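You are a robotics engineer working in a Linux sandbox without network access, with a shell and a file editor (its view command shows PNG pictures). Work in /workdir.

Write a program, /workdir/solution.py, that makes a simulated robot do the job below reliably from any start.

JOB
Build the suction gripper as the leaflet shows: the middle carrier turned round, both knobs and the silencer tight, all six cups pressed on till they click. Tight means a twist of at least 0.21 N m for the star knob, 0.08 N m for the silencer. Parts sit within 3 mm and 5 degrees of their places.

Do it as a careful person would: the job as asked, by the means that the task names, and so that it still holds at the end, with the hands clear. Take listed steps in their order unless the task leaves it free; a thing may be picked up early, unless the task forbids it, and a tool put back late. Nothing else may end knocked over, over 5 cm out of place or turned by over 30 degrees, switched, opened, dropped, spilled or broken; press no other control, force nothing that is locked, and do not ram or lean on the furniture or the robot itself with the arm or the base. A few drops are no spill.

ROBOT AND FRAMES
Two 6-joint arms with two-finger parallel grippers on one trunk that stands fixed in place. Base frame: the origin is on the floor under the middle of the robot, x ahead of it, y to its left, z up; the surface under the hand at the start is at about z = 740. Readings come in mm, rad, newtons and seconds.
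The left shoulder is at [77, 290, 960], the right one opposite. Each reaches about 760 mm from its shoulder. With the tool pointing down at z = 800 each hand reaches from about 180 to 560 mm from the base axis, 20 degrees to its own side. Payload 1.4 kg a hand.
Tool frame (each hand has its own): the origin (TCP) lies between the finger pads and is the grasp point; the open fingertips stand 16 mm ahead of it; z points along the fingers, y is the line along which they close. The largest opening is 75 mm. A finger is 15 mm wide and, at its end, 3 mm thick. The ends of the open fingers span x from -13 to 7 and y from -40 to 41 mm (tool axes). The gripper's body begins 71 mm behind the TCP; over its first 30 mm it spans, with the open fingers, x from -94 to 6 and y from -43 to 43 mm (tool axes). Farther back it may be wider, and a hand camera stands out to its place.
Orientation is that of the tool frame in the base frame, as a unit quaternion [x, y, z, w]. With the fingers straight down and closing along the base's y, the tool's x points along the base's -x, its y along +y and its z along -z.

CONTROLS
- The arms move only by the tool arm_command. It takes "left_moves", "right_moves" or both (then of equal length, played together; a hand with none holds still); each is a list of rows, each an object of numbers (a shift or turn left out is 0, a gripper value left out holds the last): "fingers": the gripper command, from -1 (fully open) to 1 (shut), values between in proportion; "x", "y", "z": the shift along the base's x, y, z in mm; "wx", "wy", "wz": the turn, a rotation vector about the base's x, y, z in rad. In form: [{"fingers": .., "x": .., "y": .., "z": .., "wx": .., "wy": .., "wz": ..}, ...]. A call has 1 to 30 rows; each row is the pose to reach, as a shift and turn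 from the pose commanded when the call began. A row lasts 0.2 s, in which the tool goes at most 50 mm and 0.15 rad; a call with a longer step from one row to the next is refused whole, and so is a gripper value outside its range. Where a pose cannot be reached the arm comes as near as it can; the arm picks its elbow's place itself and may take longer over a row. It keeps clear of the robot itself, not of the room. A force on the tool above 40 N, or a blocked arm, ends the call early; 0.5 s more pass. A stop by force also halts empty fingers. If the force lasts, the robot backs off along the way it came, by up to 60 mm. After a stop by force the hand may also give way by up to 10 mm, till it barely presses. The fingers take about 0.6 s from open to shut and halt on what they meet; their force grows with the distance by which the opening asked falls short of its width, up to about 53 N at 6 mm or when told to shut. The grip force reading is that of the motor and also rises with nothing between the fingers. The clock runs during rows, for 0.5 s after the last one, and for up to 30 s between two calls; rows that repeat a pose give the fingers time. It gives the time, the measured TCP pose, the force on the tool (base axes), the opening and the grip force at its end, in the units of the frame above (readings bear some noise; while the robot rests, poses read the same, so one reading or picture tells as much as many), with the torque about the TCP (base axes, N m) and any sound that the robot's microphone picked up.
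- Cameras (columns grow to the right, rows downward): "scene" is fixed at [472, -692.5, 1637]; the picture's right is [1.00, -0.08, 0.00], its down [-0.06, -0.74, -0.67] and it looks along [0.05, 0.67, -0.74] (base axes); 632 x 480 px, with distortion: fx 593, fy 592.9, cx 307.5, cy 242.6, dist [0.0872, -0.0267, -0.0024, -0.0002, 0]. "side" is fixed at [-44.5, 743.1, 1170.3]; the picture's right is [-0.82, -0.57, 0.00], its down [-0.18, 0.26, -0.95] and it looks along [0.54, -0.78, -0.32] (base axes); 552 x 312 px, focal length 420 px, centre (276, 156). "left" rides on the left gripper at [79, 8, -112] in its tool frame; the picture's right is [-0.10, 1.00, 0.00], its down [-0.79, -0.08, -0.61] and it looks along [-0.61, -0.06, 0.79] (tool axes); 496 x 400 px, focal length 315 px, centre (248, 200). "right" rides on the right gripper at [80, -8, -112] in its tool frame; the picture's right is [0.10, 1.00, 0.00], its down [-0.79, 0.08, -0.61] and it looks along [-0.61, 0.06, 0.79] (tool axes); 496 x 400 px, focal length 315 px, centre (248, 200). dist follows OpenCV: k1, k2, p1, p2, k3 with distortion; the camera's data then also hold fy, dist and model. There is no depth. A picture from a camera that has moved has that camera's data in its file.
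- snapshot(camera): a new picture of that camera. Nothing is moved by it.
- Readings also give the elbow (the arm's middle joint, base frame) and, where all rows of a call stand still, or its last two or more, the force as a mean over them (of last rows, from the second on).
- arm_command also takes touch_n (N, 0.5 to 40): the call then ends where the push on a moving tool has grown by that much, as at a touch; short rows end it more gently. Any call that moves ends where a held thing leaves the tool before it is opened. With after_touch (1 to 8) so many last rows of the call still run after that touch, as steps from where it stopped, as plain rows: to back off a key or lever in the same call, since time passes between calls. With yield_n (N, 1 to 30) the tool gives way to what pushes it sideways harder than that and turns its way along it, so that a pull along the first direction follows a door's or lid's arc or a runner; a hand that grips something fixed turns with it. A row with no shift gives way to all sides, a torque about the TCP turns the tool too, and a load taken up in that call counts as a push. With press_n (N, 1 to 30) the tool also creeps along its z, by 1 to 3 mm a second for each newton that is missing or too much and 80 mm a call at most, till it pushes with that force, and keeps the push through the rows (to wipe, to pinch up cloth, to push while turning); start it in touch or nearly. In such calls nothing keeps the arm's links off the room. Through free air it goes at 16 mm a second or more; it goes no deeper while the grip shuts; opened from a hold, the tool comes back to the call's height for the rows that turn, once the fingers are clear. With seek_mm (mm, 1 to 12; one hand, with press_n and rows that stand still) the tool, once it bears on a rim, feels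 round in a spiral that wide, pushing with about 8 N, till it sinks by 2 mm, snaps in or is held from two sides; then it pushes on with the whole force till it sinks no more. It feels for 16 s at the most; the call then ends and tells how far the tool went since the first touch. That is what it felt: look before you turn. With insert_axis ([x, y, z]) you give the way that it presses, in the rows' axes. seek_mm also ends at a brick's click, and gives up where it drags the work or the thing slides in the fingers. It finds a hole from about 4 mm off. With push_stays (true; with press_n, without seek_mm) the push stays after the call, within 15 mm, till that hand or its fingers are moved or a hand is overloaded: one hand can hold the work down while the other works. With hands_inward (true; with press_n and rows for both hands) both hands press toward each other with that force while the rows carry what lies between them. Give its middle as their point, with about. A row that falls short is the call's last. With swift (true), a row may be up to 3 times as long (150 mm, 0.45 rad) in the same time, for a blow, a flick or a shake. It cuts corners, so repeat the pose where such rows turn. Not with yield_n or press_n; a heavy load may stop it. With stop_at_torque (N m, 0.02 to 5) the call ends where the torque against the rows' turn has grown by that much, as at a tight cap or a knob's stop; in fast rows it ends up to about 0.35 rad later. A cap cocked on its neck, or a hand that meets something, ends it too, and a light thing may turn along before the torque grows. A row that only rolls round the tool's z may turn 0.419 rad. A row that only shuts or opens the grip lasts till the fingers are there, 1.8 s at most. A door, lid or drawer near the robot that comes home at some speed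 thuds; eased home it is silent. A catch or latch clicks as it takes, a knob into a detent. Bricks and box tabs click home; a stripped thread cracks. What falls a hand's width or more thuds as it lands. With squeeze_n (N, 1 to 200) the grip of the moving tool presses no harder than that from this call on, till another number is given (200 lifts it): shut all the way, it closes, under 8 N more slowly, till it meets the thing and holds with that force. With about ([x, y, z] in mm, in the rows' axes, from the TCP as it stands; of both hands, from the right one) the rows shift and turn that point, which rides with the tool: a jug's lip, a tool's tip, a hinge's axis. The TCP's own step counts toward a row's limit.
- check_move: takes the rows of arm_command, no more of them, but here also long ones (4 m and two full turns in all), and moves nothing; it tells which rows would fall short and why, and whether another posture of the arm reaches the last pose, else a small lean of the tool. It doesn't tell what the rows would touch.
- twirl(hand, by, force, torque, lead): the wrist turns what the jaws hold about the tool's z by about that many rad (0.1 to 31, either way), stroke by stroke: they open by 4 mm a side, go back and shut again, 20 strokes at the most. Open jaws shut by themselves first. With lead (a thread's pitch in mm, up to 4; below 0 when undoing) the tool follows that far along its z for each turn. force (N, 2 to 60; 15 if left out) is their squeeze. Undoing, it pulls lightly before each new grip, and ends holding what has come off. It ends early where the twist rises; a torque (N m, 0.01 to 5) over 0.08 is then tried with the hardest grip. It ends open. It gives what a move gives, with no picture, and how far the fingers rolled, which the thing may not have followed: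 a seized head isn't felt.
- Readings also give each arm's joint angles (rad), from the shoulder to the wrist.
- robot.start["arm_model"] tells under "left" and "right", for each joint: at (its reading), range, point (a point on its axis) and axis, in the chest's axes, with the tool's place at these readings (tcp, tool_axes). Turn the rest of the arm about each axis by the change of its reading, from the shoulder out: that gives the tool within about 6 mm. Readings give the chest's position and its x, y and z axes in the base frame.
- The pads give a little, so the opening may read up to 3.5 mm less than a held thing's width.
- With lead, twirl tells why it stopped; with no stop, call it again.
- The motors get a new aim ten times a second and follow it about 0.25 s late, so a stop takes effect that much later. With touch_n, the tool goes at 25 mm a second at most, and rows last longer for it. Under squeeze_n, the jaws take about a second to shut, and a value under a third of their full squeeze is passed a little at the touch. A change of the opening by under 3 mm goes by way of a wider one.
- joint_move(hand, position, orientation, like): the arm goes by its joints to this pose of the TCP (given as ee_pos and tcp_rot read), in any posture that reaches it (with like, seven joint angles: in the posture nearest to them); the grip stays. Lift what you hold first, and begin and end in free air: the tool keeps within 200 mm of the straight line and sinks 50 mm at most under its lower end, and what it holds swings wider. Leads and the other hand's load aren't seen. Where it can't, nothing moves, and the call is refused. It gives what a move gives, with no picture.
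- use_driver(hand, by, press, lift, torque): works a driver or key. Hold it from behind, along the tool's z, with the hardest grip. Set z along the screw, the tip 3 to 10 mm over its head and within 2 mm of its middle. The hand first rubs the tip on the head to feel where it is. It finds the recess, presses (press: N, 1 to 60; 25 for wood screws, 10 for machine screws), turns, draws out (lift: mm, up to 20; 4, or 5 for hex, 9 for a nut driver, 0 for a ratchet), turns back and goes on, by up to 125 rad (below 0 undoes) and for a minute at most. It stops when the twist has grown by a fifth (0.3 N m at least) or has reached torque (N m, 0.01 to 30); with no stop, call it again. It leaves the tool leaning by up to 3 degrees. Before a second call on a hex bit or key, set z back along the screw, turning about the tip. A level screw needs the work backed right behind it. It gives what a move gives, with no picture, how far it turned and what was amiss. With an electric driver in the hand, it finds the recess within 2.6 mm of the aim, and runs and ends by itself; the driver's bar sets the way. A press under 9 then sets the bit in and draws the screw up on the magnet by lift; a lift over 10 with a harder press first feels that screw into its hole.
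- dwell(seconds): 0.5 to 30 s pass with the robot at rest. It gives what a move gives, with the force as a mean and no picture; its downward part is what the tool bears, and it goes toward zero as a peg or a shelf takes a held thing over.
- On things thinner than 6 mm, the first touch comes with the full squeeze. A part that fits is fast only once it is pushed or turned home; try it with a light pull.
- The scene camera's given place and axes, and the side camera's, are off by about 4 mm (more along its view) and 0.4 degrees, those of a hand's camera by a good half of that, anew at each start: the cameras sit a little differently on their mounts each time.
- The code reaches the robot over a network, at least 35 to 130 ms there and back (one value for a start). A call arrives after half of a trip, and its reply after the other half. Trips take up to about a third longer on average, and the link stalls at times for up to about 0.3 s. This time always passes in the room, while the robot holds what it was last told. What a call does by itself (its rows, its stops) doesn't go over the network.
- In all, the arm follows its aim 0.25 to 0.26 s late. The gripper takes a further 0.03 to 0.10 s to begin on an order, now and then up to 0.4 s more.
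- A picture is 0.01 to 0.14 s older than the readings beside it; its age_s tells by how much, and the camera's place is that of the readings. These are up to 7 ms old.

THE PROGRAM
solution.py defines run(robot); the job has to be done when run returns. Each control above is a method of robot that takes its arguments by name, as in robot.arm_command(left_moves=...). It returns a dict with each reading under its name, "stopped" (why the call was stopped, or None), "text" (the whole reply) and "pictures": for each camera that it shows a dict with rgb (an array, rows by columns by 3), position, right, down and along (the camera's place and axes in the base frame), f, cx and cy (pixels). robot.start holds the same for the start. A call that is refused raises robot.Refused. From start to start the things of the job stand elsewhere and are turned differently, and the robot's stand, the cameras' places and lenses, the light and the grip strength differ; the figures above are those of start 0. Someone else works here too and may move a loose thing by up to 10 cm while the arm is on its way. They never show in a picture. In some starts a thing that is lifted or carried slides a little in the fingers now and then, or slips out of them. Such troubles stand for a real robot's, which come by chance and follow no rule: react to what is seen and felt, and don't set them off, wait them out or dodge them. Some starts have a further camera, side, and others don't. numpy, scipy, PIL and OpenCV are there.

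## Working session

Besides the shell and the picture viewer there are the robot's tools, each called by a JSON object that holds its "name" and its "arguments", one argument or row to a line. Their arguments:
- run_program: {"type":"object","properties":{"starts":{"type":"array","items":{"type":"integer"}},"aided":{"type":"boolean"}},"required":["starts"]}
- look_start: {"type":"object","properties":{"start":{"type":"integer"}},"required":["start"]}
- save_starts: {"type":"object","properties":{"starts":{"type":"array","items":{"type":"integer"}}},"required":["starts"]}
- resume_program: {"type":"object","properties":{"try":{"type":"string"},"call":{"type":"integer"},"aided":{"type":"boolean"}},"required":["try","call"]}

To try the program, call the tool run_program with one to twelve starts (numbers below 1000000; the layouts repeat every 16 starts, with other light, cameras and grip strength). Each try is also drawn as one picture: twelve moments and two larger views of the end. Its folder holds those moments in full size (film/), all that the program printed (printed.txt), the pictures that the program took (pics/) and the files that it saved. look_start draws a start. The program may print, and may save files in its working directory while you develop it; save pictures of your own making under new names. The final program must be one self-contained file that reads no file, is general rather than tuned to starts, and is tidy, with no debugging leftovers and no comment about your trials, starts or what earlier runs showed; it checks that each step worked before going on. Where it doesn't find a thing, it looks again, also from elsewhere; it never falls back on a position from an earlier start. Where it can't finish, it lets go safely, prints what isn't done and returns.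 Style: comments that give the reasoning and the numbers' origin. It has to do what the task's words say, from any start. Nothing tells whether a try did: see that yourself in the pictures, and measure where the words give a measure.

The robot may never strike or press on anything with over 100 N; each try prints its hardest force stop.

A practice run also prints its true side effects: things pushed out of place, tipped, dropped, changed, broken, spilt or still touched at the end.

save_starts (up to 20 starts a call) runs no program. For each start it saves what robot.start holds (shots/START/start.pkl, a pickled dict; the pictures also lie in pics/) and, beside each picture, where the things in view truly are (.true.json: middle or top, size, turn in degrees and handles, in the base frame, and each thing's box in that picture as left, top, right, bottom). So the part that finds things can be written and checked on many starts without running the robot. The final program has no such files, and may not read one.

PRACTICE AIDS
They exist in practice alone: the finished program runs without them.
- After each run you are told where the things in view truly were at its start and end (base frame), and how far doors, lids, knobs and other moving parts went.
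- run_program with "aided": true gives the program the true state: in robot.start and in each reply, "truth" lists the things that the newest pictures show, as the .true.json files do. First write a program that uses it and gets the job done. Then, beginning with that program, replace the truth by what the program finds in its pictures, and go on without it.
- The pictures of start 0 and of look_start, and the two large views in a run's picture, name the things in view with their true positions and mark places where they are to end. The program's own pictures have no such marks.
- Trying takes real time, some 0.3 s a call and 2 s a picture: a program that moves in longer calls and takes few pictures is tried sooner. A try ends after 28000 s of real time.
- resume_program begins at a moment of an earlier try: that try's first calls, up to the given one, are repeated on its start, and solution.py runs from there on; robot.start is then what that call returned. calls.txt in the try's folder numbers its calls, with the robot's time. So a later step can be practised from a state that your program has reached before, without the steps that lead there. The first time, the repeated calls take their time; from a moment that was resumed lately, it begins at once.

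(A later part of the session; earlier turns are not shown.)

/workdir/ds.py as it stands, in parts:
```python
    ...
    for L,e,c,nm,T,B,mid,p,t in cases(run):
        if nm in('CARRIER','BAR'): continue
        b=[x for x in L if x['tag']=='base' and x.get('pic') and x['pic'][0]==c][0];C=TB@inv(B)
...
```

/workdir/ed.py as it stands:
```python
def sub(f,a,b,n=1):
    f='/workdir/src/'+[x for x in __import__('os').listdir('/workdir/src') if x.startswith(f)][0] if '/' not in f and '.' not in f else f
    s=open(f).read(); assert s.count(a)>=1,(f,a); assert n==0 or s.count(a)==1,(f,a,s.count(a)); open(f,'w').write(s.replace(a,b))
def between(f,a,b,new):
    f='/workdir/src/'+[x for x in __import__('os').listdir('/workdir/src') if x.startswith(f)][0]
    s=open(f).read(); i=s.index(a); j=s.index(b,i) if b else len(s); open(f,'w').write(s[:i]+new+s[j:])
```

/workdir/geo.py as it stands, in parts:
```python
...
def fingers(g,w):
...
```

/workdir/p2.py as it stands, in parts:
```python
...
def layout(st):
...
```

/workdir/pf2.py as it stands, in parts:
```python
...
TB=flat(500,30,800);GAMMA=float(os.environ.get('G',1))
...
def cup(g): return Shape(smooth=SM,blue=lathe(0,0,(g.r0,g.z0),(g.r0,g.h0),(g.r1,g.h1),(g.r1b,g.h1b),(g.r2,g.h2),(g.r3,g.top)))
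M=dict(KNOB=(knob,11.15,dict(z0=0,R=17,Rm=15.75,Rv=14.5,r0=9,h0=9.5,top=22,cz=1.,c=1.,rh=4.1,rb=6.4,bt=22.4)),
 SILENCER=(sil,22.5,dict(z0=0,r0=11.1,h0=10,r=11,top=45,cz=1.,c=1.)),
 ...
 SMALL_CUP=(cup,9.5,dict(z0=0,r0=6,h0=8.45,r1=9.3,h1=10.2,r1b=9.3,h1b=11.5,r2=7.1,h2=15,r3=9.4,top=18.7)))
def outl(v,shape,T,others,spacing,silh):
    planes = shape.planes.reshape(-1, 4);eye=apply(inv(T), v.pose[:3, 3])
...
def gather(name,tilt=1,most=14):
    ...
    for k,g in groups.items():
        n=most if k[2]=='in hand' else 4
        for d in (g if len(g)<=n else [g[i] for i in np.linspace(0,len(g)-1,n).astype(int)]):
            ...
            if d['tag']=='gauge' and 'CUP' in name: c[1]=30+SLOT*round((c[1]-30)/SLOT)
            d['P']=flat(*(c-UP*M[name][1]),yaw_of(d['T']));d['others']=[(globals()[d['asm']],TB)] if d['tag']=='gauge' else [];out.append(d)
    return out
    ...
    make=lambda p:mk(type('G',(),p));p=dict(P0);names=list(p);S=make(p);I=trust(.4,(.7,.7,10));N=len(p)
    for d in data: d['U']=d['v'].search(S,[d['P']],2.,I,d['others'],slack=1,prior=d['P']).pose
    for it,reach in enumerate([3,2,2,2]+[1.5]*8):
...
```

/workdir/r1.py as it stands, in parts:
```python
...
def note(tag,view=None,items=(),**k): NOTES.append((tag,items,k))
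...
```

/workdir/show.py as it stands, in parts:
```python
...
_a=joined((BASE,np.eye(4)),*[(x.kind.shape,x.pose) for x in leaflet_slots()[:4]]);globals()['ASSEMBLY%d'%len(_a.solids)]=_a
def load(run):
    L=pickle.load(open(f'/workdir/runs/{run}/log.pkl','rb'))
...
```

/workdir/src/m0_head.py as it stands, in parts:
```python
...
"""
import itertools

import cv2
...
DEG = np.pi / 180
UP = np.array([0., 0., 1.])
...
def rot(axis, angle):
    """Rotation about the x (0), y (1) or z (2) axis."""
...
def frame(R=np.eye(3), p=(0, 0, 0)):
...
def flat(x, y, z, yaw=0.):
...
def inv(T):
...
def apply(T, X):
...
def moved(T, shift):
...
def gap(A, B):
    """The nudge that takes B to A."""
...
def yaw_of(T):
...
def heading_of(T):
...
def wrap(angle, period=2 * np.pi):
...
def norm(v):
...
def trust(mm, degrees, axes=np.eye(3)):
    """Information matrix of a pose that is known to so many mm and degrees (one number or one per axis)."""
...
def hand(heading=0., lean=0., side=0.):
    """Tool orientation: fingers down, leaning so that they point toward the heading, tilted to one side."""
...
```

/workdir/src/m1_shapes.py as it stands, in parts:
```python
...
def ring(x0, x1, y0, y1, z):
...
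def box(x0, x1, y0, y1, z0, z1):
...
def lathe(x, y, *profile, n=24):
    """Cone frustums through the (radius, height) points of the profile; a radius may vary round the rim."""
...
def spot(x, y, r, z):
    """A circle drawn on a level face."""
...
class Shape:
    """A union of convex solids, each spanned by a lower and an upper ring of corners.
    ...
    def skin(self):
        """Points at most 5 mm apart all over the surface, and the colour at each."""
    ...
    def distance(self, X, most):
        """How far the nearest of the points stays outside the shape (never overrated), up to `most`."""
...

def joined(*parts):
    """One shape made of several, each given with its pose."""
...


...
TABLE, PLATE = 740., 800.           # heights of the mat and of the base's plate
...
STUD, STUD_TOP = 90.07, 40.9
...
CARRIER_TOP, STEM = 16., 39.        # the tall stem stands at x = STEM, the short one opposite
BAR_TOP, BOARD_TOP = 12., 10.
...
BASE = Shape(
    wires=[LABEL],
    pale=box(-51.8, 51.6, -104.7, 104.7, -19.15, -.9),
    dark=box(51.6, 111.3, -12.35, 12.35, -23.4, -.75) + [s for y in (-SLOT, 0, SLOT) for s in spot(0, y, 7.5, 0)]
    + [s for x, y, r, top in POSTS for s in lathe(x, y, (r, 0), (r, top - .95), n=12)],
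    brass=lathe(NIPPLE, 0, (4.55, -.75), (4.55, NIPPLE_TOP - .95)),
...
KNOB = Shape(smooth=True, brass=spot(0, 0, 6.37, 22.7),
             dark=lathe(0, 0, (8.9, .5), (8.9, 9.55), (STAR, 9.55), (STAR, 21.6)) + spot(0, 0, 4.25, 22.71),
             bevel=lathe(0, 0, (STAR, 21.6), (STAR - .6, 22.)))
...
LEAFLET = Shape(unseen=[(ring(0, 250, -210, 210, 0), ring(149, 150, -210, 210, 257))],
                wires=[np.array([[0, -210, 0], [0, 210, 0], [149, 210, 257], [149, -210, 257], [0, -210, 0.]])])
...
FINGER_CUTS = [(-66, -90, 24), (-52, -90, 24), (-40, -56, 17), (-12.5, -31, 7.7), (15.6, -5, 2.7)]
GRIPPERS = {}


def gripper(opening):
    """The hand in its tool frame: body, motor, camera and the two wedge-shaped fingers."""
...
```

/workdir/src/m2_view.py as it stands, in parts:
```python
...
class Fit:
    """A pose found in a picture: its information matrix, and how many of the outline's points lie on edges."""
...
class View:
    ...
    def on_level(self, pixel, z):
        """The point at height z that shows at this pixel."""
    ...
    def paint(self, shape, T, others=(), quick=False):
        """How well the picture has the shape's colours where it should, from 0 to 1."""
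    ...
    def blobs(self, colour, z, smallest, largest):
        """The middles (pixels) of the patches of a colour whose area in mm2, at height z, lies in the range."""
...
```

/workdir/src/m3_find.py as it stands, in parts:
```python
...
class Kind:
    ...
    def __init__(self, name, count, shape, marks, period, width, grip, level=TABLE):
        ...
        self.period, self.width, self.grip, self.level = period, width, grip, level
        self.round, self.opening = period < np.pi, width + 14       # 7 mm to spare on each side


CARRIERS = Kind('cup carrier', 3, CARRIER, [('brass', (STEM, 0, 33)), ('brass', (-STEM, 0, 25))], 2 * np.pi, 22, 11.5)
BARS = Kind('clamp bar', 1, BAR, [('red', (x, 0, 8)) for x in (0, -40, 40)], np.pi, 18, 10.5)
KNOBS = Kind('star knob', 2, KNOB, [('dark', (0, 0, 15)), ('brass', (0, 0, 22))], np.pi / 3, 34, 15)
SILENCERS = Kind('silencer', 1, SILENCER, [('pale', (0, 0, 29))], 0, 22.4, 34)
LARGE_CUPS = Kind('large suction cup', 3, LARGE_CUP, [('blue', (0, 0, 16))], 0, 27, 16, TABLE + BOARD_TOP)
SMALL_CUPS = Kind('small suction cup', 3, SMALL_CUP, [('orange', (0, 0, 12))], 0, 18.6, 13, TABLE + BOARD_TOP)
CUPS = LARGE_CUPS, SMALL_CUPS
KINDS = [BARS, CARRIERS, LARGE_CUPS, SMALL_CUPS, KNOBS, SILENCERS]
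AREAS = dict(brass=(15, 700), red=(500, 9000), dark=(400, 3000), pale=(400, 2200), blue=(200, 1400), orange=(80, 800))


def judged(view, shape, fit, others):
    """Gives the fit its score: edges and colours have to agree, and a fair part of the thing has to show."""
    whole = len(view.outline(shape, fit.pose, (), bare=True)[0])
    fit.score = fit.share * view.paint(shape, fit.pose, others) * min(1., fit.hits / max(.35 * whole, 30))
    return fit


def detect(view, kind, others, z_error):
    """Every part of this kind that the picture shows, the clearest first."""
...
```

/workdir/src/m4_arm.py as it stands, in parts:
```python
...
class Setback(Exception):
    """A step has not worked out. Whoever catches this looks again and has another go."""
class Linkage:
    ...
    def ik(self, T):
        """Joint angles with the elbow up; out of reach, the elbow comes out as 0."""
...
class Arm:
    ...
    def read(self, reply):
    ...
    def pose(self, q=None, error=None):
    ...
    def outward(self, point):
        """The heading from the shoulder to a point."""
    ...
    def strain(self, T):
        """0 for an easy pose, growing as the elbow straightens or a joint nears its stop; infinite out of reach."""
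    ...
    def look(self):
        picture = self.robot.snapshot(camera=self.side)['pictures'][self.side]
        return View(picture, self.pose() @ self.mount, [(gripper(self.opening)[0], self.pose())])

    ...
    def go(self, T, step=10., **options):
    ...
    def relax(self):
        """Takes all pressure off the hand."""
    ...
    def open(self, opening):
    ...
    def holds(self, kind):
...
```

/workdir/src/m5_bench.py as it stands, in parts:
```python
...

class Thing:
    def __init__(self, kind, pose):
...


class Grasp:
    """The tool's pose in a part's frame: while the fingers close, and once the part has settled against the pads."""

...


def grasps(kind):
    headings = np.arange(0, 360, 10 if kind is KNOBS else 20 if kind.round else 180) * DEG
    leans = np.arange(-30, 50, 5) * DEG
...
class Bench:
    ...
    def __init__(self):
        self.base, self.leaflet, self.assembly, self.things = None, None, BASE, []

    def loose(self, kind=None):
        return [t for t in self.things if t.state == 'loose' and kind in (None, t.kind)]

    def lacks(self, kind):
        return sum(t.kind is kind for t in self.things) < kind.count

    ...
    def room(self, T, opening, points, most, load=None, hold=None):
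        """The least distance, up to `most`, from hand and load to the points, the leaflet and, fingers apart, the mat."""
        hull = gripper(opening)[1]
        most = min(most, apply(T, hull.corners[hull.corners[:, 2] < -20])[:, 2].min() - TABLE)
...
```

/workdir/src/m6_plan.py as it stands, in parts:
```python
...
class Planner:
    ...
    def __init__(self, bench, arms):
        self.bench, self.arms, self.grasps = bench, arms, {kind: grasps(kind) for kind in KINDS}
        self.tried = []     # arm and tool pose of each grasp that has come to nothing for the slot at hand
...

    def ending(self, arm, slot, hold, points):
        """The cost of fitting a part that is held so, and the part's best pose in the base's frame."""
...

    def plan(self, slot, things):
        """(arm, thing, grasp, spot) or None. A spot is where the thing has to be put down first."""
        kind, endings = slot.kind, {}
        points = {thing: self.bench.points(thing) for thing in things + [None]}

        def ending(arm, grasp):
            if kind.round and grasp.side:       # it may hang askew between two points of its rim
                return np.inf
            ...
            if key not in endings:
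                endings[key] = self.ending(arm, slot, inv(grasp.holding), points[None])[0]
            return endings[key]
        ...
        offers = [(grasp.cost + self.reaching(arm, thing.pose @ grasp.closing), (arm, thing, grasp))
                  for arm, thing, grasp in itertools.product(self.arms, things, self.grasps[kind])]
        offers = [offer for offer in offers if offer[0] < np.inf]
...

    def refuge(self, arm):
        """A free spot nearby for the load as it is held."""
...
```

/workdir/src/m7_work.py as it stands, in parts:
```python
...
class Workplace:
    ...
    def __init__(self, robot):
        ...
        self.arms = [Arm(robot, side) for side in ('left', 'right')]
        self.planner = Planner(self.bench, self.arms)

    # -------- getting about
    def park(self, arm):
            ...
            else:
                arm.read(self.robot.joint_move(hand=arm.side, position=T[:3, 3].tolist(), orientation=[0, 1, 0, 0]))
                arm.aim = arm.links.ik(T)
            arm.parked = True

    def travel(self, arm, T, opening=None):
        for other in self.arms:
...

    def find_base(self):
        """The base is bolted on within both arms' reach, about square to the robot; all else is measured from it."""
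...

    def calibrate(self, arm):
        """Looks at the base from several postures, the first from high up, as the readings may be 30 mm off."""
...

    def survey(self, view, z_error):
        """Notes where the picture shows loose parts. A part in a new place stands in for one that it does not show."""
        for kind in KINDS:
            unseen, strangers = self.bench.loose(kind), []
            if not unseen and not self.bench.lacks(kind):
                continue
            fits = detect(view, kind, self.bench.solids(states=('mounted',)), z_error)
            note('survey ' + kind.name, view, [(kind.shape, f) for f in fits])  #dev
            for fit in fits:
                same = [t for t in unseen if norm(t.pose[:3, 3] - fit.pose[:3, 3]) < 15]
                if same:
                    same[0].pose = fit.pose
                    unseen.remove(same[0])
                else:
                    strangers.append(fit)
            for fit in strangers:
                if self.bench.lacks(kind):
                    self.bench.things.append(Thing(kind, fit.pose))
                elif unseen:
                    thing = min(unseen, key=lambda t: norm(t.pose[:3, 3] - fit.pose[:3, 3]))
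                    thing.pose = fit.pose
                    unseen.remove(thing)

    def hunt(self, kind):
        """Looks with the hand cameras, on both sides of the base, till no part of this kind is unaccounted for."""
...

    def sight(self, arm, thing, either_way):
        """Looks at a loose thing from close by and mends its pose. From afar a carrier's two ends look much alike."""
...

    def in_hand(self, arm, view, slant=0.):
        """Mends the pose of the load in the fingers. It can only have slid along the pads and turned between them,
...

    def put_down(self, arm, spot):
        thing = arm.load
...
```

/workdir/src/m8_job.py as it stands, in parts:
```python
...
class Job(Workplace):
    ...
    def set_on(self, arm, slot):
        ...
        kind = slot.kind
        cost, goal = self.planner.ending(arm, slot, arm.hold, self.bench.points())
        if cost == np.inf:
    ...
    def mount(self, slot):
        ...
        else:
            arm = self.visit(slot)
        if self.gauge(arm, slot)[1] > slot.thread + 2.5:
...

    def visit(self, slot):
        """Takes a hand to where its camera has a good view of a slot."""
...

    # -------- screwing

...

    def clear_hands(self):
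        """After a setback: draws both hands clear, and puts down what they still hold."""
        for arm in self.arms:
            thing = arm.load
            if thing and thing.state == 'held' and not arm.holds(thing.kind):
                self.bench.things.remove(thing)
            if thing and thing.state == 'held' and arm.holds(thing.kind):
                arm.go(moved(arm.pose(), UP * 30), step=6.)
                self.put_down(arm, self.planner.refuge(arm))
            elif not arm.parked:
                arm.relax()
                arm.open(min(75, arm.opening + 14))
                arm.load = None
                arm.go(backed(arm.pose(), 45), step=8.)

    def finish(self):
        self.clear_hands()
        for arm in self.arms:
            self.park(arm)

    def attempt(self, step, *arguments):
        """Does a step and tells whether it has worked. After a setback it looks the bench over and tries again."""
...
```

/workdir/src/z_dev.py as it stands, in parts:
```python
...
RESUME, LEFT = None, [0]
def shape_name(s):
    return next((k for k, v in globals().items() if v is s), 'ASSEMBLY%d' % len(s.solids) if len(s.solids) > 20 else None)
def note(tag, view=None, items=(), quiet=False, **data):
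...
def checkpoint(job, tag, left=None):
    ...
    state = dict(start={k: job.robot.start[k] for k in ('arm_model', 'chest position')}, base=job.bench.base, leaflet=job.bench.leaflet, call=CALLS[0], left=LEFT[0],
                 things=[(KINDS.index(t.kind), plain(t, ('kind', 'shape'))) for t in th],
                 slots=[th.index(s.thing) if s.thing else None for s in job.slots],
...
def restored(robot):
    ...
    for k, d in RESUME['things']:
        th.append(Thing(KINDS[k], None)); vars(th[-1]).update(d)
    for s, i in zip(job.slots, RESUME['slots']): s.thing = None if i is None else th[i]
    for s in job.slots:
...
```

```bash
cd /workdir; export OMP_NUM_THREADS=1; ls rb; mv ds.pkl ds_old.pkl; sed -i "s/if nm in('CARRIER','BAR'): continue/if nm in('CARRIER',): continue/" ds.py; python3 ds.py $(ls rb | sed 's/.pkl//' | grep -v -E '016_start(10|21)'); python3 - <<'E'
from ed import *
s=open('pf2.py').read();i=s.index("M=dict(KNOB");j=s.index("def outl")
s=s[:i]+'''def bar(g): return Shape(red=box(-g.l,g.l,-g.w,g.w,g.z0,g.top),lines=spot(-g.x,0,g.r,g.top)+spot(g.x,0,g.r,g.top))
M=dict(KNOB=(knob,11.15,dict(z0=.5,R=17,Rm=15.8,Rv=14.35,r0=8.9,h0=9.55,top=22,cz=.4,c=.6,rh=4.25,rb=6.37,bt=22.7)),
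 SILENCER=(sil,22.5,dict(z0=-.1,r0=11.48,h0=9.87,r=10.93,top=44.58,cz=1.15,c=.84)),
 BAR=(bar,6,dict(z0=0,l=103,w=9,top=12,x=90.07,r=5.45)),
 LARGE_CUP=(cup,12,dict(z0=.8,r0=7.46,h0=9.5,r1=12.8,h1=11.46,r1b=13.48,h1b=13.6,r2=9.74,h2=17.98,r3=13.61,top=23.91)),
 SMALL_CUP=(cup,9.5,dict(z0=.58,r0=6.04,h0=8.45,r1=8.9,h1=10.35,r1b=9.4,h1b=11.66,r2=7.09,h2=15.24,r3=9.49,top=19.04)))
'''+s[j:]
s=s.replace("d['others']=[(globals()[d['asm']],TB)] if d['tag']=='gauge' else []","d['others']=[(globals()[d['asm']],TB)] if d['tag']=='gauge' or name=='BAR' else []")
s=s.replace("n=most if k[2]=='in hand' else 4","n=8 if k[2]=='in hand' else 4")
open('pf2.py','w').write(s)
E
(for k in KNOB SILENCER BAR; do echo $k; K=none python3 pf2.py $k; done > /tmp/p1.txt 2>&1 &); for k in LARGE_CUP SMALL_CUP; do echo $k; K=none python3 pf2.py $k; done; sleep 30; cat /tmp/p1.txt
```

```text
015_start0.pkl
015_start1.pkl
015_start2.pkl
015_start3.pkl
015_start4.pkl
016_start10.pkl
016_start12.pkl
016_start13.pkl
016_start14.pkl
016_start15.pkl
016_start17.pkl
016_start21.pkl
016_start6.pkl
016_start7.pkl
016_start8.pkl
016_start9.pkl
1365
LARGE_CUP
Still running in the background as job /tmp/bash_jobs.1000/9da7737be0bb (pid 7497).
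```

```bash
cd /workdir; ps aux | grep -E 'pf2|rb.py' | head -5; cat /tmp/bash_jobs.1000/9da7737be0bb/stdout | tail -5; cat /tmp/bash_jobs.1000/9da7737be0bb/stderr | tail; cat /tmp/p1.txt; free -m
```

```text
Shell command timed out.
Tool interaction exceeded 880.0 seconds.
```

```bash

```

```text
(no output)
```

```bash
free -m; ps aux --sort=-rss | head -5 | cut -c1-200
```

```text
               total        used        free      shared  buff/cache   available
Mem:            3987         281        3803          13          52        3705
Swap:              0           0           0
USER       PID %CPU %MEM    VSZ   RSS TTY      STAT START   TIME COMMAND
root         1  0.4  0.3  69084 12644 ?        S<Ll Dec21   1:59 /process_api --firecracker-init --addr 0.0.0.0:2024 --max-ws-buffer-size 32768 --block-local-connections --log-vsock-port 5002 --contro
agent     7660  0.0  0.1   5392  4272 ?        Ss   00:09   0:00 bash /dev/fd/3
agent     7674  0.0  0.1   7112  4204 ?        R    00:10   0:00 ps aux --sort=-rss
```

```bash
cd /workdir; export OMP_NUM_THREADS=1; python3 - <<'E'
from ed import *
sub('pf2.py',"    for d in data: d['U']=d['v'].search(S,[d['P']],2.,I,d['others'],slack=1,prior=d['P']).pose","    for d in data: d['U']=d['v'].search(S,[d['P']],2.,I,d['others'],slack=1,prior=d['P']).pose;d['v'].responses={}")
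sub('pf2.py',"n=8 if k[2]=='in hand' else 4","n=5 if k[2]=='in hand' else 3")
E
ulimit -v 3000000; for k in BAR KNOB SILENCER LARGE_CUP SMALL_CUP; do echo $k; K=none timeout 110 python3 pf2.py $k; done
```

```text
BAR
53 pictures
inliers 0.825 along sd 0.45 z0=0.22 l=103.19 w=8.86 top=11.77 x=90.11 r=5.78 k -0.00
KNOB
145 pictures
inliers 0.623 along sd 0.73 z0=0.26 R=16.92 Rm=15.69 Rv=14.16 r0=8.89 h0=9.15 top=21.52 cz=0.28 c=0.39 rh=4.23 rb=6.38 bt=22.29 k 0.00
SILENCER
85 pictures
inliers 0.712 along sd 0.59 z0=0.01 r0=11.52 h0=9.95 r=10.94 top=44.73 cz=1.17 c=0.92 k -0.00
LARGE_CUP
113 pictures
inliers 0.826 along sd 0.77 z0=0.64 r0=7.45 h0=9.50 r1=12.77 h1=11.23 r1b=13.43 h1b=13.33 r2=9.91 h2=17.87 r3=13.56 top=23.66 k -0.00
SMALL_CUP
116 pictures
inliers 0.810 along sd 0.86 z0=0.38 r0=6.06 h0=8.32 r1=8.80 h1=9.91 r1b=9.44 h1b=11.52 r2=7.08 h2=14.83 r3=9.52 top=18.87 k -0.00
```

```bash
cd /workdir; export OMP_NUM_THREADS=1; python3 - <<'E'
from ed import *
between('m1','BAR = Shape(red','BOARD_PIECE','''BAR = Shape(red=box(-103.2, 103.2, -8.85, 8.85, .2, 11.8), lines=spot(-STUD, 0, 5.8, 11.8) + spot(STUD, 0, 5.8, 11.8))
FITTED_BAR = Shape(unseen=box(-104, 104, -10, 10, 0, BAR_TOP))      # it has 1.5 mm of play, so it is no landmark
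STAR = np.tile([16.9, 15.7, 14.15, 15.7], 6)
KNOB = Shape(smooth=True, brass=spot(0, 0, 6.38, 22.3),
             dark=lathe(0, 0, (8.9, .25), (8.9, 9.15), (STAR, 9.15), (STAR, 21.25)) + spot(0, 0, 4.23, 22.31),
             bevel=lathe(0, 0, (STAR, 21.25), (STAR - .4, 21.5)))
SILENCER = Shape(smooth=True, dark=lathe(0, 0, (11.52, 0), (11.52, 9.95)) + spot(0, 0, 10.94, 9.95),
                 pale=lathe(0, 0, (10.94, 9.95), (10.94, 43.56), (10.02, 44.73)))
LARGE_CUP = Shape(smooth=True, blue=lathe(
    0, 0, (7.45, .64), (7.45, 9.5), (12.77, 11.23), (13.43, 13.33), (9.91, 17.87), (13.56, 23.66)))
SMALL_CUP = Shape(smooth=True, orange=lathe(
    0, 0, (6.06, .38), (6.06, 8.32), (8.8, 9.91), (9.44, 11.52), (7.08, 14.83), (9.52, 18.87)))
''')
E
grep -n -E 'SETBACK|sight|plan side|== fit' runs/016_start15/lines.txt | tail -32 | sed -E 's/  +/ /g' | cut -c1-150; grep 'learn' runs/016_start15/lines.txt | sed -n '5p;10p'
```

```text
465:606 sight (0.94 116 0.84) gap=[-10.1 -1.8 -1.6 -1.1 0.2 -6.3]
466:608 sight (0.93 133 0.87) gap=[ 1. -0.7 -0.2 0.3 -0.1 -0.5]
474:621 sight (0.97 124 0.85) gap=[ 2.9 -4.3 3.8 -0.1 -0.4 3.8]
475:623 sight (0.92 141 0.74) gap=[ 0.3 -1.7 1.3 -0. -0.1 -1.4]
559:744 == fit the left large cup (1443 s, clock 1414)
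562:747 sight (0.94 76 0.84) gap=[-8.6 0.2 -6.3 -0.1 -0.1 2.3]
565:749 sight (0.98 80 0.91) gap=[-5.3 -1.2 -2.5 -0.2 -0.2 -2.3]
568:752 sight (0.94 76 0.84) gap=[ 0. -5.6 10.1 -0.2 -0.2 -2.4]
569:754 sight (0.94 93 0.85) gap=[-0.3 -0.5 2.4 -0.2 -0.2 0.5]
588:773 == fit the middle large cup (1542 s, clock 1492)
591:775 sight (0.93 74 0.93) gap=[ 3.6 -3.5 11.3 0. 0. 0.2]
592:777 sight (0.94 92 0.90) gap=[-0.2 -0.2 2.2 -0.2 -0.2 -5.9]
611:798 == fit the right large cup (1594 s, clock 1534)
614:801 sight (0.97 76 0.93) gap=[-0.9 -1.9 2.7 -0. 0.1 0.7]
615:803 sight (0.99 92 0.87) gap=[ 0.6 -0.9 0.3 -0.2 -0.1 1.7]
634:827 == fit the left small cup (1655 s, clock 1583)
637:830 sight (0.10 6 0.02) gap=[10.2 -3.5 3.1 0. 0. 25.8]
638:830 SETBACK why=the small suction cup is not where it was
642:838 sight (0.22 12 0.09) gap=[ 8.3 -12.4 2.4 0. 0. 21. ]
643:838 SETBACK why=the small suction cup is not where it was
647:845 sight (0.22 13 0.09) gap=[ -2.6 -10.4 2.5 0. -0. -33.1]
648:845 SETBACK why=the small suction cup is not where it was
652:852 sight (0.90 57 0.68) gap=[-10.7 -0.9 -6.1 -0.1 -0.1 -2.9]
653:854 sight (0.96 66 0.57) gap=[1.5 3.9 0.2 0. 0. 0.7]
672:880 == fit the middle small cup (1845 s, clock 1731)
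675:883 sight (0.05 3 0.01) gap=[ 3.7 -9. 1.5 0. -0. -31.4]
676:883 SETBACK why=the small suction cup is not where it was
680:890 sight (0.98 60 0.93) gap=[-4.5 -0.9 -2. -0.1 -0.1 2.5]
681:892 sight (0.96 73 0.89) gap=[ 0.2 -0.3 1.3 -0.1 -0.1 1.6]
700:913 == fit the right small cup (1933 s, clock 1809)
703:915 sight (0.95 60 0.90) gap=[-5. -3.7 -3. -0.1 -0.1 -0.7]
704:917 sight (1.00 74 0.83) gap=[-0.4 1.9 0.7 -0.1 -0.1 -0.4]
14 learn  side=right error=[ -9.9 -32.7  37.4  -6.5  -9.6  18.2  -4.   16.8  -4. ] miss=94.14
26 learn  side=left error=[ -0.  -47.3  20.   68.4  -4.4 -36.4  12.    8.5 -13.7] miss=141.38
```

```bash
cd /workdir; export OMP_NUM_THREADS=1; cat > /tmp/e.py <<'E'
import sys;sys.path.insert(0,'/workdir')
from ed import *
sub('m0','import itertools\n','import functools\nimport itertools\n')
sub('m1','''def joined(*parts):''','''def grounded(T, corners):
    """T raised or lowered till the lowest of these corners is at height 0."""
    return moved(T, -UP * apply(T, corners)[:, 2].min())


def joined(*parts):''')
sub('m1','GRIPPERS = {}\n','')
between('m1','def gripper(opening):','','''@functools.cache
def gripper(opening):
    """The hand in its tool frame, without and with its camera: body, motor and the two wedge-shaped fingers."""
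    solids = box(-94, 6, -43, 43, -100, -62) + box(-74, -14, -30, 30, -190, -100)
    for side in (-1, 1):
        cuts = [ring(back, 5.7, side * opening / 2, side * (opening / 2 + thick), z) for z, back, thick in FINGER_CUTS]
        solids += zip(cuts, cuts[1:])
    return Shape(unseen=solids), Shape(unseen=solids + box(70, 103, -19, 19, -137, -105))
''')
sub('m4','gripper(self.opening)[0]','gripper(round(self.opening))[0]')
sub('m5','gripper(opening)[1]','gripper(round(opening))[1]')
sub('m3','''        self.round, self.opening = period < np.pi, width + 14       # 7 mm to spare on each side

''','''        self.round, self.opening = period < np.pi, width + 14       # 7 mm to spare on each side
        self.upright = self


class Fallen(Kind):
    """A way in which a dropped part comes to lie. Its frame is on the mat, under the point where it is gripped.

    tilt:   degrees about an axis, after a spin about the part's own z
    leeway: how many degrees short of standing it may be let go, and still tips the right way
    """

    def __init__(self, kind, tilt, point, width, leeway, spin=0, axis=1):
        R = rot(axis, tilt * DEG) @ rot(2, spin * DEG)
        self.inner = T = grounded(frame(R, -R @ point), kind.shape.corners)
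        period = kind.period if tilt == 180 or axis == 0 else 2 * np.pi
        super().__init__(kind.name, 0, joined((kind.shape, T)), [(c, apply(T, p)) for c, p in kind.marks],
                         period, width, max(12.5, apply(T, point)[2]))
        # The wrist leans through a quarter turn at most, so what stands on its head is first laid on its side.
        self.upright, self.axis, self.turn, self.leeway = kind, axis, -min(tilt, 90), leeway

''')
sub('m3','''AREAS = dict''','''# A carrier is taken by its tall stem. A knob or a cup lies on two of its rims, which gives the tilts.
FALLEN = ([Fallen(CARRIERS, 90, (STEM, 0, 33), 10.6, 20, spin) for spin in (-90, 90)]
          + [Fallen(BARS, 90, (0, 5, 6), BAR_TOP, 45, axis=0)]
          + [Fallen(kind, tilt, (0, 0, z), kind.width, 25 if tilt == 180 else 15, 30) for kind, z, tilts in (
              (KNOBS, 15, (58, 90, 180)), (SILENCERS, 24, (90, 180)),
              (LARGE_CUPS, 13, (63, 90, 180)), (SMALL_CUPS, 11, (72, 90, 180))) for tilt in tilts])
AREAS = dict''')
between('m3','def detect(','','''def candidates(view, kind, others, z_error):
    """Fits the kind's shape to each patch of colour that may belong to such a part."""
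    yaws = np.arange(0, kind.period - .01, min(15 * DEG, kind.period / (4 if kind.round else 36))) if kind.period else [0]
    for colour in sorted({c for c, _ in kind.marks}):
        marks = [np.array(p, float) for c, p in kind.marks if c == colour]
        for pixel in view.blobs(colour, kind.level + marks[0][2], *AREAS[colour]):
            spots = [view.on_level(pixel, kind.level + mark[2]) for mark in marks]
            if not (250 < spots[0][0] < 800 and abs(spots[0][1]) < 520):
                continue
            guesses = [flat(*(at - rot(2, yaw) @ mark), yaw) for at, mark in zip(spots, marks) for yaw in yaws]
            paints = np.array([view.paint(kind.shape, T, quick=True) for T in guesses])
            best = [guesses[i] for i in np.argsort(-paints)[:4 if kind is kind.upright else 24] if paints[i] > .3]
            if best:
                fit = view.search(kind.shape, best, 10., trust((20, 20, z_error), (.3, .3, 20)), others, slack=1)
                yield judged(view, kind.shape, fit, others)


class Thing:
    def __init__(self, kind, pose, score=1.):
        self.kind, self.pose, self.score = kind, pose, score
        self.state = 'loose'    # or 'held', 'mounted', or 'joined' once it counts as a piece of the base's shape

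    @property
    def shape(self):
        return self.kind.shape

    def middle(self):
        return apply(self.pose, self.shape.middle)

    def apart(self, other):
        points = apply(inv(self.pose) @ other.pose, other.shape.skin()[0])
        return norm(self.middle() - other.middle()) > self.kind.upright.width and self.shape.distance(points, 0) > -3


def detect(view, kind, others, z_error, fallen):
    """Every part of this kind that the picture shows, the clearest first; with `fallen`, however it lies."""
    ways = [kind] + [way for way in FALLEN if fallen and way.upright is kind]
    found = [Thing(way, fit.pose, fit.score) for way in ways for fit in candidates(view, way, others, z_error)]
    kept = []
    for thing in sorted(found, key=lambda t: -t.score):
        if thing.score > .4 and all(thing.apart(other) for other in kept):
            kept.append(thing)
    return kept
''')
between('m5','class Thing:','class Grasp:','')
sub('m5','def grasps(kind):\n    headings = np.arange(0, 360, 10 if kind is KNOBS else 20 if kind.round else 180) * DEG','@functools.cache\ndef grasps(kind):\n    headings = np.arange(0, 360, 180 if not kind.round else 10 if kind.period else 20) * DEG')
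sub('m5','''self.base, self.leaflet, self.assembly, self.things = None, None, BASE, []
''','''self.base, self.leaflet, self.assembly, self.things = None, None, BASE, []
        self.upset = set()      # the kinds of which a part may have fallen over
''')
sub('m5',"kind in (None, t.kind)]","kind in (None, t.kind.upright)]")
sub('m5',"sum(t.kind is kind for","sum(t.kind.upright is kind for")
# planner
sub('m6',"self.bench, self.arms, self.grasps = bench, arms, {kind: grasps(kind) for kind in KINDS}","self.bench, self.arms = bench, arms")
sub('m6','self.grasps[kind]','grasps(kind)',0)
sub('m6','''    def plan(self, slot, things):
        """(arm, thing, grasp, spot) or None. A spot is where the thing has to be put down first."""
        kind, endings = slot.kind, {}
''','''    def righting(self, arm, kind, hold, points):
        """The cost of setting a fallen part, held so, on its feet; and the pose in which to let it go."""
        lowest = np.vstack([kind.shape.corners, apply(inv(hold), gripper(round(kind.opening))[1].corners)])
        for short, sense in itertools.product(range(0, kind.leeway + 1, 5), (1, -1) if kind.period < 6 else (1,)):
            U = grounded(frame(rot(kind.axis, sense * (kind.turn + short) * DEG)), lowest)
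            held = U @ inv(hold)
            if (apply(U, kind.shape.corners)[:, 2].min() < 3
                    and self.bench.room(moved(held, UP * TABLE), kind.opening, points[:0], 6) >= 6):
                cost, spot = self.refuge(arm, kind, held, points)
                return cost + short / 5, None if spot is None else spot @ U
        return np.inf, None

    def plan(self, things, purpose):
        """(arm, thing, grasp, spot) or None. A spot is where the thing has to be put down first.

        purpose(arm, hold, points) gives the cost of what is to be done with the thing, and its pose then.
        """
        kind, endings = things[0].kind, {}
''')
sub('m6',"            if kind.round and grasp.side:       # it may hang askew between two points of its rim","            if grasp.side and kind not in (CARRIERS, BARS):     # it may hang askew between two points of its rim")
sub('m6',"self.ending(arm, slot, inv(grasp.holding), points[None])[0]","purpose(arm, inv(grasp.holding), points[None])[0]")
between('m6','    def refuge(self, arm):','','''    def refuge(self, arm, kind, held, points):
        """The cost of leaving a part nearby with the tool at `held` in the spot's frame, and the best spot."""
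        offers = [(cost, (spot,)) for cost, spot in self.spots(arm, kind, held, arm.pose()[:3, 3])]
        cost, choice = cheapest(offers, lambda spot: self.squeezing_in(kind, spot, [spot @ held], points))
        return cost, choice and choice[0]
''')
# workplace
between('m7','    def find_base(self):','    def calibrate(','''    def overviews(self):
        """(picture of the bench, how far its heights may be off): the scene camera's, then the hand cameras'."""
        yield self.scene(), .01
        for arm in self.arms:
            self.swing(arm, frame(hand(0, 25 * DEG), (380, 60 if arm.side == 'left' else -60, 980)))
            yield arm.look(), 15.
            self.park(arm)

    def find_base(self):
        """The base is bolted on within both arms' reach, about square to the robot; all else is measured from it."""
        for view, z_error in self.overviews():
            information = trust((80, 80, z_error), (z_error / 4, z_error / 4, 10))
            fit = view.search(BASE, [flat(500, 0, PLATE, yaw * DEG) for yaw in range(-12, 13, 4)], 130., information)
            judged(view, BASE, fit, ())
            note('base', view, [(BASE, fit)], at=fit.pose[:3, 3])  #dev
            if fit.score > .2:      # a right fit has 0.3 or more, a wrong one under 0.1
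                self.bench.base = flat(*fit.pose[:2, 3], PLATE, yaw_of(fit.pose))
                break
        else:
            raise Setback('the base was not found')
        view = view if z_error < 1 else self.scene()
        guesses = [flat(730, y, TABLE, yaw * DEG) for y in (-20, 140) for yaw in range(-24, 25, 3)]
        fit = view.search(LEAFLET, guesses, 130., trust((80, 80, .01), (.01, 2, 10)))
        note('leaflet', view, [(LEAFLET, fit)], at=fit.pose[:3, 3], yaw=yaw_of(fit.pose) / DEG)  #dev
        self.bench.leaflet = fit.pose if fit.share > .5 else None
        self.survey(view, .01)

''')
sub('m7','''            else:
                arm.read(self.robot.joint_move(hand=arm.side, position=T[:3, 3].tolist(), orientation=[0, 1, 0, 0]))
                arm.aim = arm.links.ik(T)
            arm.parked = True
''','''            else:
                self.swing(arm, T)
            arm.parked = True

    def swing(self, arm, T):
        """A move high above the bench, before anything is known of it."""
        turn = Rotation.from_matrix(T[:3, :3]).as_quat()
        arm.read(self.robot.joint_move(hand=arm.side, position=T[:3, 3].tolist(), orientation=turn.tolist()))
        arm.aim, arm.parked = arm.links.ik(T), False
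''')
between('m7','    def survey(self','    def hunt(','''    def survey(self, view, z_error):
        """Notes where the picture shows loose parts. A part in a new place stands in for one that it does not show."""
        for kind in KINDS:
            unseen, strangers = self.bench.loose(kind), []
            if not unseen and not self.bench.lacks(kind):
                continue
            found = detect(view, kind, self.bench.solids(states=('mounted',)), z_error, kind in self.bench.upset)
            note('survey ' + kind.name, view, [(t.shape, as_fit(t)) for t in found], ways=' '.join(way_name(t.kind) for t in found))  #dev
            for seen in found:
                same = [t for t in unseen if not t.apart(seen)]
                if same:
                    same[0].kind, same[0].pose = seen.kind, seen.pose
                    unseen.remove(same[0])
                else:
                    strangers.append(seen)
            for seen in strangers:
                if self.bench.lacks(kind):
                    self.bench.things.append(seen)
                elif unseen:
                    thing = min(unseen, key=lambda t: norm(t.middle() - seen.middle()))
                    thing.kind, thing.pose = seen.kind, seen.pose
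                    unseen.remove(thing)

''')
between('m7','    def sight(self','    def in_hand(','''    def visit(self, thing):
        """Takes a hand to where its camera has a good view of a thing: to another place each time."""
        at, points, offers = thing.middle(), self.bench.points(), []
        for arm, turn, lean in itertools.product(self.arms, (0, -35, 35), (30, 15, 45)):
            T, place = backed(frame(hand(arm.outward(at) + turn * DEG, lean * DEG), at), 80), (thing, arm, turn, lean)
            cost = arm.strain(T) + abs(turn) / 35 + abs(lean - 30) / 15 + norm(at - arm.links.foot) / 200
            cost += 20 * self.bench.hidden(thing, thing.pose, T @ arm.mount) + 3 * self.visits.count(place)
            offers.append((cost, (T, place)))
        choice = cheapest(offers, lambda T, _: 0 if self.bench.room(T, 75, points, 12) >= 12 else np.inf)[1]
        if not choice:
            raise Setback('neither hand gets a view of the %s' % thing.kind.name)
        T, place = choice
        self.visits.append(place)
        self.travel(place[1], T, 75)
        return place[1]

    def lose(self, thing):
        self.bench.things.remove(thing)
        raise Setback('the %s is not where it was' % thing.kind.name)

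    def inspect(self, thing):
        """Looks from close by at how a thing lies."""
        view = self.visit(thing).look()
        found = detect(view, thing.kind.upright, self.bench.solids(states=('mounted',)), 5., True)
        note('inspect', view, [(t.shape, as_fit(t)) for t in found], ways=' '.join(way_name(t.kind) for t in found))  #dev
        seen = min(found, key=lambda t: norm(t.middle() - thing.middle()), default=None)
        if not seen or norm(seen.middle() - thing.middle()) > 35:
            self.lose(thing)
        thing.kind, thing.pose = seen.kind, seen.pose

    def sight(self, arm, thing, either_way):
        """Looks at a loose thing from close by and mends its pose. From afar a carrier's two ends look much alike."""
        view, kind, others = arm.look(), thing.kind, self.bench.solids(thing)
        turns = [0] if not kind.period else [-20, 0, 20] if kind.round else [-8, -4, 0, 4, 8]

        def search(flip, depths, reach, information):
            guesses = [flat(*thing.pose[:3, 3] + d * view.pose[:3, 2], yaw_of(thing.pose) + (a + flip) * DEG)
                       for a in turns for d in depths]
            return judged(view, kind.shape, view.search(kind.shape, guesses, reach, information, others, slack=2), others)

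        flips = (0, 180) if either_way else (0,)
        fits = [search(flip, [0], 12., trust((8, 8, 2), (.4, .4, 15))) for flip in flips]
        if max(f.score for f in fits) < .5:     # far from the base, the arm's calibration may be off by 15 mm
            fits += [search(flip, [-12, 0, 12], 22., trust((15, 15, 6), (1, 1, 15))) for flip in flips]
        fit = max(fits, key=lambda f: f.score)
        note('sight', view, [(kind.shape, f) for f in sorted(fits, key=lambda f: -f.score)], gap=gap(fit.pose, thing.pose))  #dev
        if fit.score < .3:
            self.lose(thing)
        thing.pose = fit.pose

''')
sub('m7',"        self.planner = Planner(self.bench, self.arms)\n","        self.planner, self.visits = Planner(self.bench, self.arms), []\n")
between('m7','    def put_down(self','','''    def put_down(self, arm, spot, righted=False):
        """Brings the load to a pose on the mat and lets it go."""
        thing, kind = arm.load, arm.load.kind
        if kind.round and not righted:
            spot = spot @ flat(0, 0, 0, -heading_of(inv(arm.hold)))
        self.travel(arm, moved(spot @ inv(arm.hold), UP * 25))
        self.in_hand(arm, arm.look())
        arm.go(moved(spot @ inv(arm.hold), -UP * 4), step=5., free=False)
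        note('down', miss=gap(arm.pose() @ arm.hold, spot))  #dev
        left = arm.pose() @ arm.hold
        if righted:
            thing.kind, left = kind.upright, left @ kind.inner
        thing.pose, thing.state = flat(*left[:2, 3], TABLE, yaw_of(left)), 'loose'
        self.let_go(arm, kind)

    def take(self, things, purpose):
        """Gets one of the things into a hand, in a grip that serves the purpose."""
        name = things[0].kind.name
        for _ in range(6):
            plan = self.planner.plan(things, purpose)
            if not plan:
                raise Setback('no %s is within reach' % name)
            arm, thing, grasp, spot = plan
            note('plan', side=arm.side, at=thing.pose[:2, 3], lean=grasp.lean / DEG, tilt=np.arcsin(grasp.closing[2, 1]) / DEG, along=grasp.along, spot=spot is not None and spot[:2, 3])  #dev
            self.planner.tried.append((arm, thing.pose @ grasp.closing))
            if self.pick(arm, thing, grasp):
                if spot is None:
                    return arm
                self.put_down(arm, spot)
                self.planner.tried.pop()
        raise Setback('the %s cannot be brought into a good grip' % name)

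    def set_up(self, thing):
        """Looks at how a thing lies, and turns it till it stands on its feet."""
        for _ in range(4):
            self.inspect(thing)
            kind = thing.kind
            if kind is kind.upright:
                return
            righting = functools.partial(self.planner.righting, kind)
            arm = self.take([thing], righting)
            spot = righting(arm, arm.hold, self.bench.points())[1]
            if spot is None:
                raise Setback('the fallen %s is held badly' % kind.name)
            self.put_down(arm, spot, righted=True)
        raise Setback('the %s does not get back on its feet' % thing.kind.name)

    def fetch(self, slot):
        """Gets a part for the slot into a hand that can fit it."""
        kind, bench = slot.kind, self.bench
        if kind in bench.upset or not bench.loose(kind):
            self.hunt(kind)
        if not bench.loose(kind):
            bench.upset.add(kind)
            raise Setback('no %s is to be seen' % kind.name)
        if kind in bench.upset:
            for thing in bench.loose(kind):
                self.set_up(thing)
            if not bench.lacks(kind):
                bench.upset.remove(kind)
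        return self.take(bench.loose(kind), functools.partial(self.planner.ending, slot))
''')
sub('m6','def ending(self, arm, slot, hold, points):','def ending(self, slot, arm, hold, points):')
sub('m6','def righting(self, arm, kind, hold, points):','def righting(self, kind, arm, hold, points):')
sub('m8','self.planner.ending(arm, slot, arm.hold','self.planner.ending(slot, arm, arm.hold')
sub('m8','arm = self.visit(slot)','arm = self.visit(slot.thing)')
between('m8','    def visit(self, slot):','    # -------- screwing','')
between('m8','    def clear_hands(self):','    def finish(','''    def clear_hands(self):
        """After a setback: draws both hands clear, and puts down what they still hold."""
        for arm in self.arms:
            thing = arm.load if arm.load and arm.load.state == 'held' else None
            if thing and arm.holds(thing.kind):
                arm.go(moved(arm.pose(), UP * 30), step=6.)
                held = flat(0, 0, 0, -heading_of(inv(arm.hold)) * thing.kind.round) @ inv(arm.hold)
                spot = self.planner.refuge(arm, thing.kind, held, self.bench.points())[1]
                if spot is None:
                    raise Setback('there is no room to put the %s down' % thing.kind.name)
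                self.put_down(arm, spot)
            elif not arm.parked:
                if thing:
                    self.bench.things.remove(thing)
                    self.bench.upset.add(thing.kind.upright)
                arm.load = None
                arm.relax()
                arm.open(min(75, arm.opening + 14))
                arm.go(backed(arm.pose(), 45), step=8.)

''')
sub('z_dev',"def shape_name(s):\n","""def way_name(k): return 'up' if k is k.upright else 'F%d' % FALLEN.index(k)
def as_fit(t):
    f = Fit(t.pose); f.score = t.score; return f
def shape_name(s):
    for i, k in enumerate(FALLEN):
        if k.shape is s: return 'F%d' % i
""")
sub('z_dev',"things=[(KINDS.index(t.kind), plain","upset=[KINDS.index(k) for k in job.bench.upset], things=[((KINDS + FALLEN).index(t.kind), plain")
sub('z_dev',"th.append(Thing(KINDS[k], None))","th.append(Thing((KINDS + FALLEN)[k], None))")
sub('z_dev',"    for s, i in zip(job.slots, RESUME","    job.bench.upset = {KINDS[k] for k in RESUME.get('upset', [])}\n    for s, i in zip(job.slots, RESUME")
sub('show.py',"def load(run):","for _i,_k in enumerate(FALLEN): globals()['F%d'%_i]=_k.shape\ndef load(run):")
E
python3 /tmp/e.py; cat p3.py; python3 build.py dev
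```

```text
import dv
from p2 import *
dv.note=lambda *a,**k:None
for st in map(int,sys.argv[1:]):
    arms,b=layout(st);P=Planner(b,arms);print('layout',st)
    for slot in leaflet_slots():
        out=[];t0=time.time()
        for leg in range(3):
            p=P.plan(slot,b.loose(slot.kind))
            if not p: out.append('NONE');break
            a,t,g,spot=p
            out.append('%s h%d l%d s%d a%d'%(a.side[0],wrap(g.heading+yaw_of(t.pose))/DEG,round(g.lean/DEG),round(np.arcsin(g.closing[2,1])/DEG),g.along))
            hid=[b.hidden(t,t.pose,backed(t.pose@g.closing,d)@a.mount) for d in(HOVER,CLOSE)]
            if max(hid)>.2: out.append('HID %.1f %.1f'%tuple(hid))
            if spot is None:
                c,goal=P.ending(a,slot,inv(g.holding),b.points(t));T=b.base@goal@g.holding
                out.append('end %.1f h%d'%(c,heading_of(T)/DEG))
                t.pose=b.base@goal;t.state='mounted';slot.thing=t
                if slot.twist:
                    a2,g2,lo,hi=P.screwing(slot);out.append('first %d screw %s l%d %d'%(P.sweep(a,T,t.pose[:3,3],slot.kind,P.around(slot))[0]/DEG,a2.side,g2.lean/DEG,(hi-lo)/DEG))
                if not slot.kind.round: b.join(slot)
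                break
            t.pose=spot;out.append('-> %d %d %d'%(*spot[:2,3],yaw_of(spot)/DEG))
        print('  ',slot.name,'|',' '.join(out),'| %.0fs'%(time.time()-t0))
```

```bash
cd /workdir; export OMP_NUM_THREADS=1; head -20 p2.py; cat > p6.py <<'E'
"""p6.py F-indices n : offline righting plans"""
import dv
from p2 import *
dv.note=lambda *a,**k:None
rng=np.random.default_rng(int(sys.argv[3]) if len(sys.argv)>3 else 0)
for i in map(int,sys.argv[1].split(',')):
  for n in range(int(sys.argv[2])):
    st=int(rng.integers(16));arms,b=layout(st);P=Planner(b,arms);k=FALLEN[i];ts=b.loose(k.upright);t=ts[rng.integers(len(ts))];at=t.middle();pts=b.points(t)
    for _ in range(200):
        pose=flat(0,0,TABLE,rng.uniform(-np.pi,np.pi));pose=moved(pose,(at+rng.normal(size=3)*(25 if k.upright not in CUPS else 50)-apply(pose,k.shape.middle))*[1,1,0])
        if k.shape.distance(apply(inv(pose),pts),3)>=3 and b.room(pose@frame(p=(0,0,500)),10,pts[:0],3)>0 and LEAFLET.distance(apply(inv(b.leaflet)@pose,k.shape.corners),3)>=3 if b.leaflet is not None else k.shape.distance(apply(inv(pose),pts),3)>=3: break
    t.kind,t.pose=k,pose;out=['%d %d yaw %d'%(*pose[:2,3],yaw_of(pose)/DEG)];t0=time.time();goal=functools.partial(P.righting,k)
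    for leg in range(4):
        p=P.plan([t],goal)
        if not p: out.append('NONE');break
        a,t,g,spot=p
        out.append('| %s h%d l%d s%d'%(a.side[0],wrap(g.heading+yaw_of(t.pose))/DEG,round(g.lean/DEG),round(np.arcsin(g.closing[2,1])/DEG)))
        if spot is None:
            c,U=goal(a,inv(g.holding),b.points(t));T=U@g.holding;I=U@k.inner
            out.append('end %.1f at %d %d h%d tool tilt %d part tilt %d'%(c,*U[:2,3],heading_of(T)/DEG,np.arccos(-T[2,2])/DEG,np.arccos(I[2,2])/DEG));break
        t.pose=spot;out.append('-> %d %d %d'%(*spot[:2,3],yaw_of(spot)/DEG))
    print('F%d'%i,k.name,'layout',st,' '.join(out),'| %.0fs'%(time.time()-t0),flush=True)
E
timeout 500 python3 p6.py 0,1,2 3
```

```text
from dv import *
class R: pass
note=lambda *a,**k:None
def layout(st):
    r=R();r.start=pickle.load(open(f'shots/{st}/start.pkl','rb'));arms=[Arm(r,s) for s in('left','right')]
    b=Bench();b.base=flat(502,28,PLATE)
    b.leaflet=View(r.start['pictures']['scene']).search(LEAFLET,[flat(730,y,TABLE,a*DEG) for y in(-20,140) for a in range(-24,25,3)],130.,trust((80,80,.01),(.01,2,10))).pose
    for t in truth(st):
        for k in KINDS:
            if t['name']==k.name and not any(norm(u.pose[:2,3]-t['centre'][:2])<5 for u in b.things): b.things.append(Thing(k,flat(*t['centre'][:2],k.level,t['yaw']*DEG)))
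    return arms,b
if __name__=='__main__':
  G={k:grasps(k) for k in KINDS}
  for st in map(int,sys.argv[1:]):
    arms,b=layout(st);t0=time.time();print('layout',st)
    for t in sorted(b.things,key=lambda t:t.kind.name):
        if 'suction' in t.kind.name: continue
        pts=b.points(t);best=(np.inf,)
        for g in G[t.kind]:
            if g.cost>best[0]: break
F0 cup carrier layout 13 418 275 yaw -82 | l h97 l25 s0 end 4.4 at 330 80 h-159 tool tilt 45 part tilt 20 | 8s
F0 cup carrier layout 10 543 291 yaw 38 | l h38 l20 s0 -> 490 360 97 | l h-82 l45 s0 end 0.3 at 330 40 h-148 tool tilt 45 part tilt 0 | 18s
F0 cup carrier layout 4 390 407 yaw -179 | l h0 l45 s0 end 0.4 at 330 80 h-159 tool tilt 45 part tilt 0 | 7s
F1 cup carrier layout 13 501 168 yaw -169 | l h10 l5 s-7 -> 410 160 -126 | l h53 l45 s0 end 0.4 at 330 80 h-159 tool tilt 45 part tilt 0 | 12s
F1 cup carrier layout 4 405 249 yaw -41 | l h-41 l20 s0 -> 370 240 -100 | r h79 l45 s0 end 0.4 at 330 -80 h129 tool tilt 45 part tilt 0 | 17s
F1 cup carrier layout 15 376 254 yaw 67 | l h67 l20 s0 -> 370 240 -100 | r h79 l45 s0 end 0.7 at 330 -360 h-147 tool tilt 45 part tilt 0 | 18s
F2 clamp bar layout 13 589 170 yaw -68 | l h-68 l30 s0 -> 370 200 -77 | l h-77 l5 s0 end 9.4 at 330 120 h26 tool tilt 45 part tilt 45 | 18s
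F2 clamp bar layout 8 548 265 yaw -51 NONE | 7s
F2 clamp bar layout 8 572 264 yaw -39 | l h-39 l20 s0 -> 490 400 -76 | l h103 l5 s0 end 9.1 at 330 120 h-93 tool tilt 45 part tilt 45 | 18s
```

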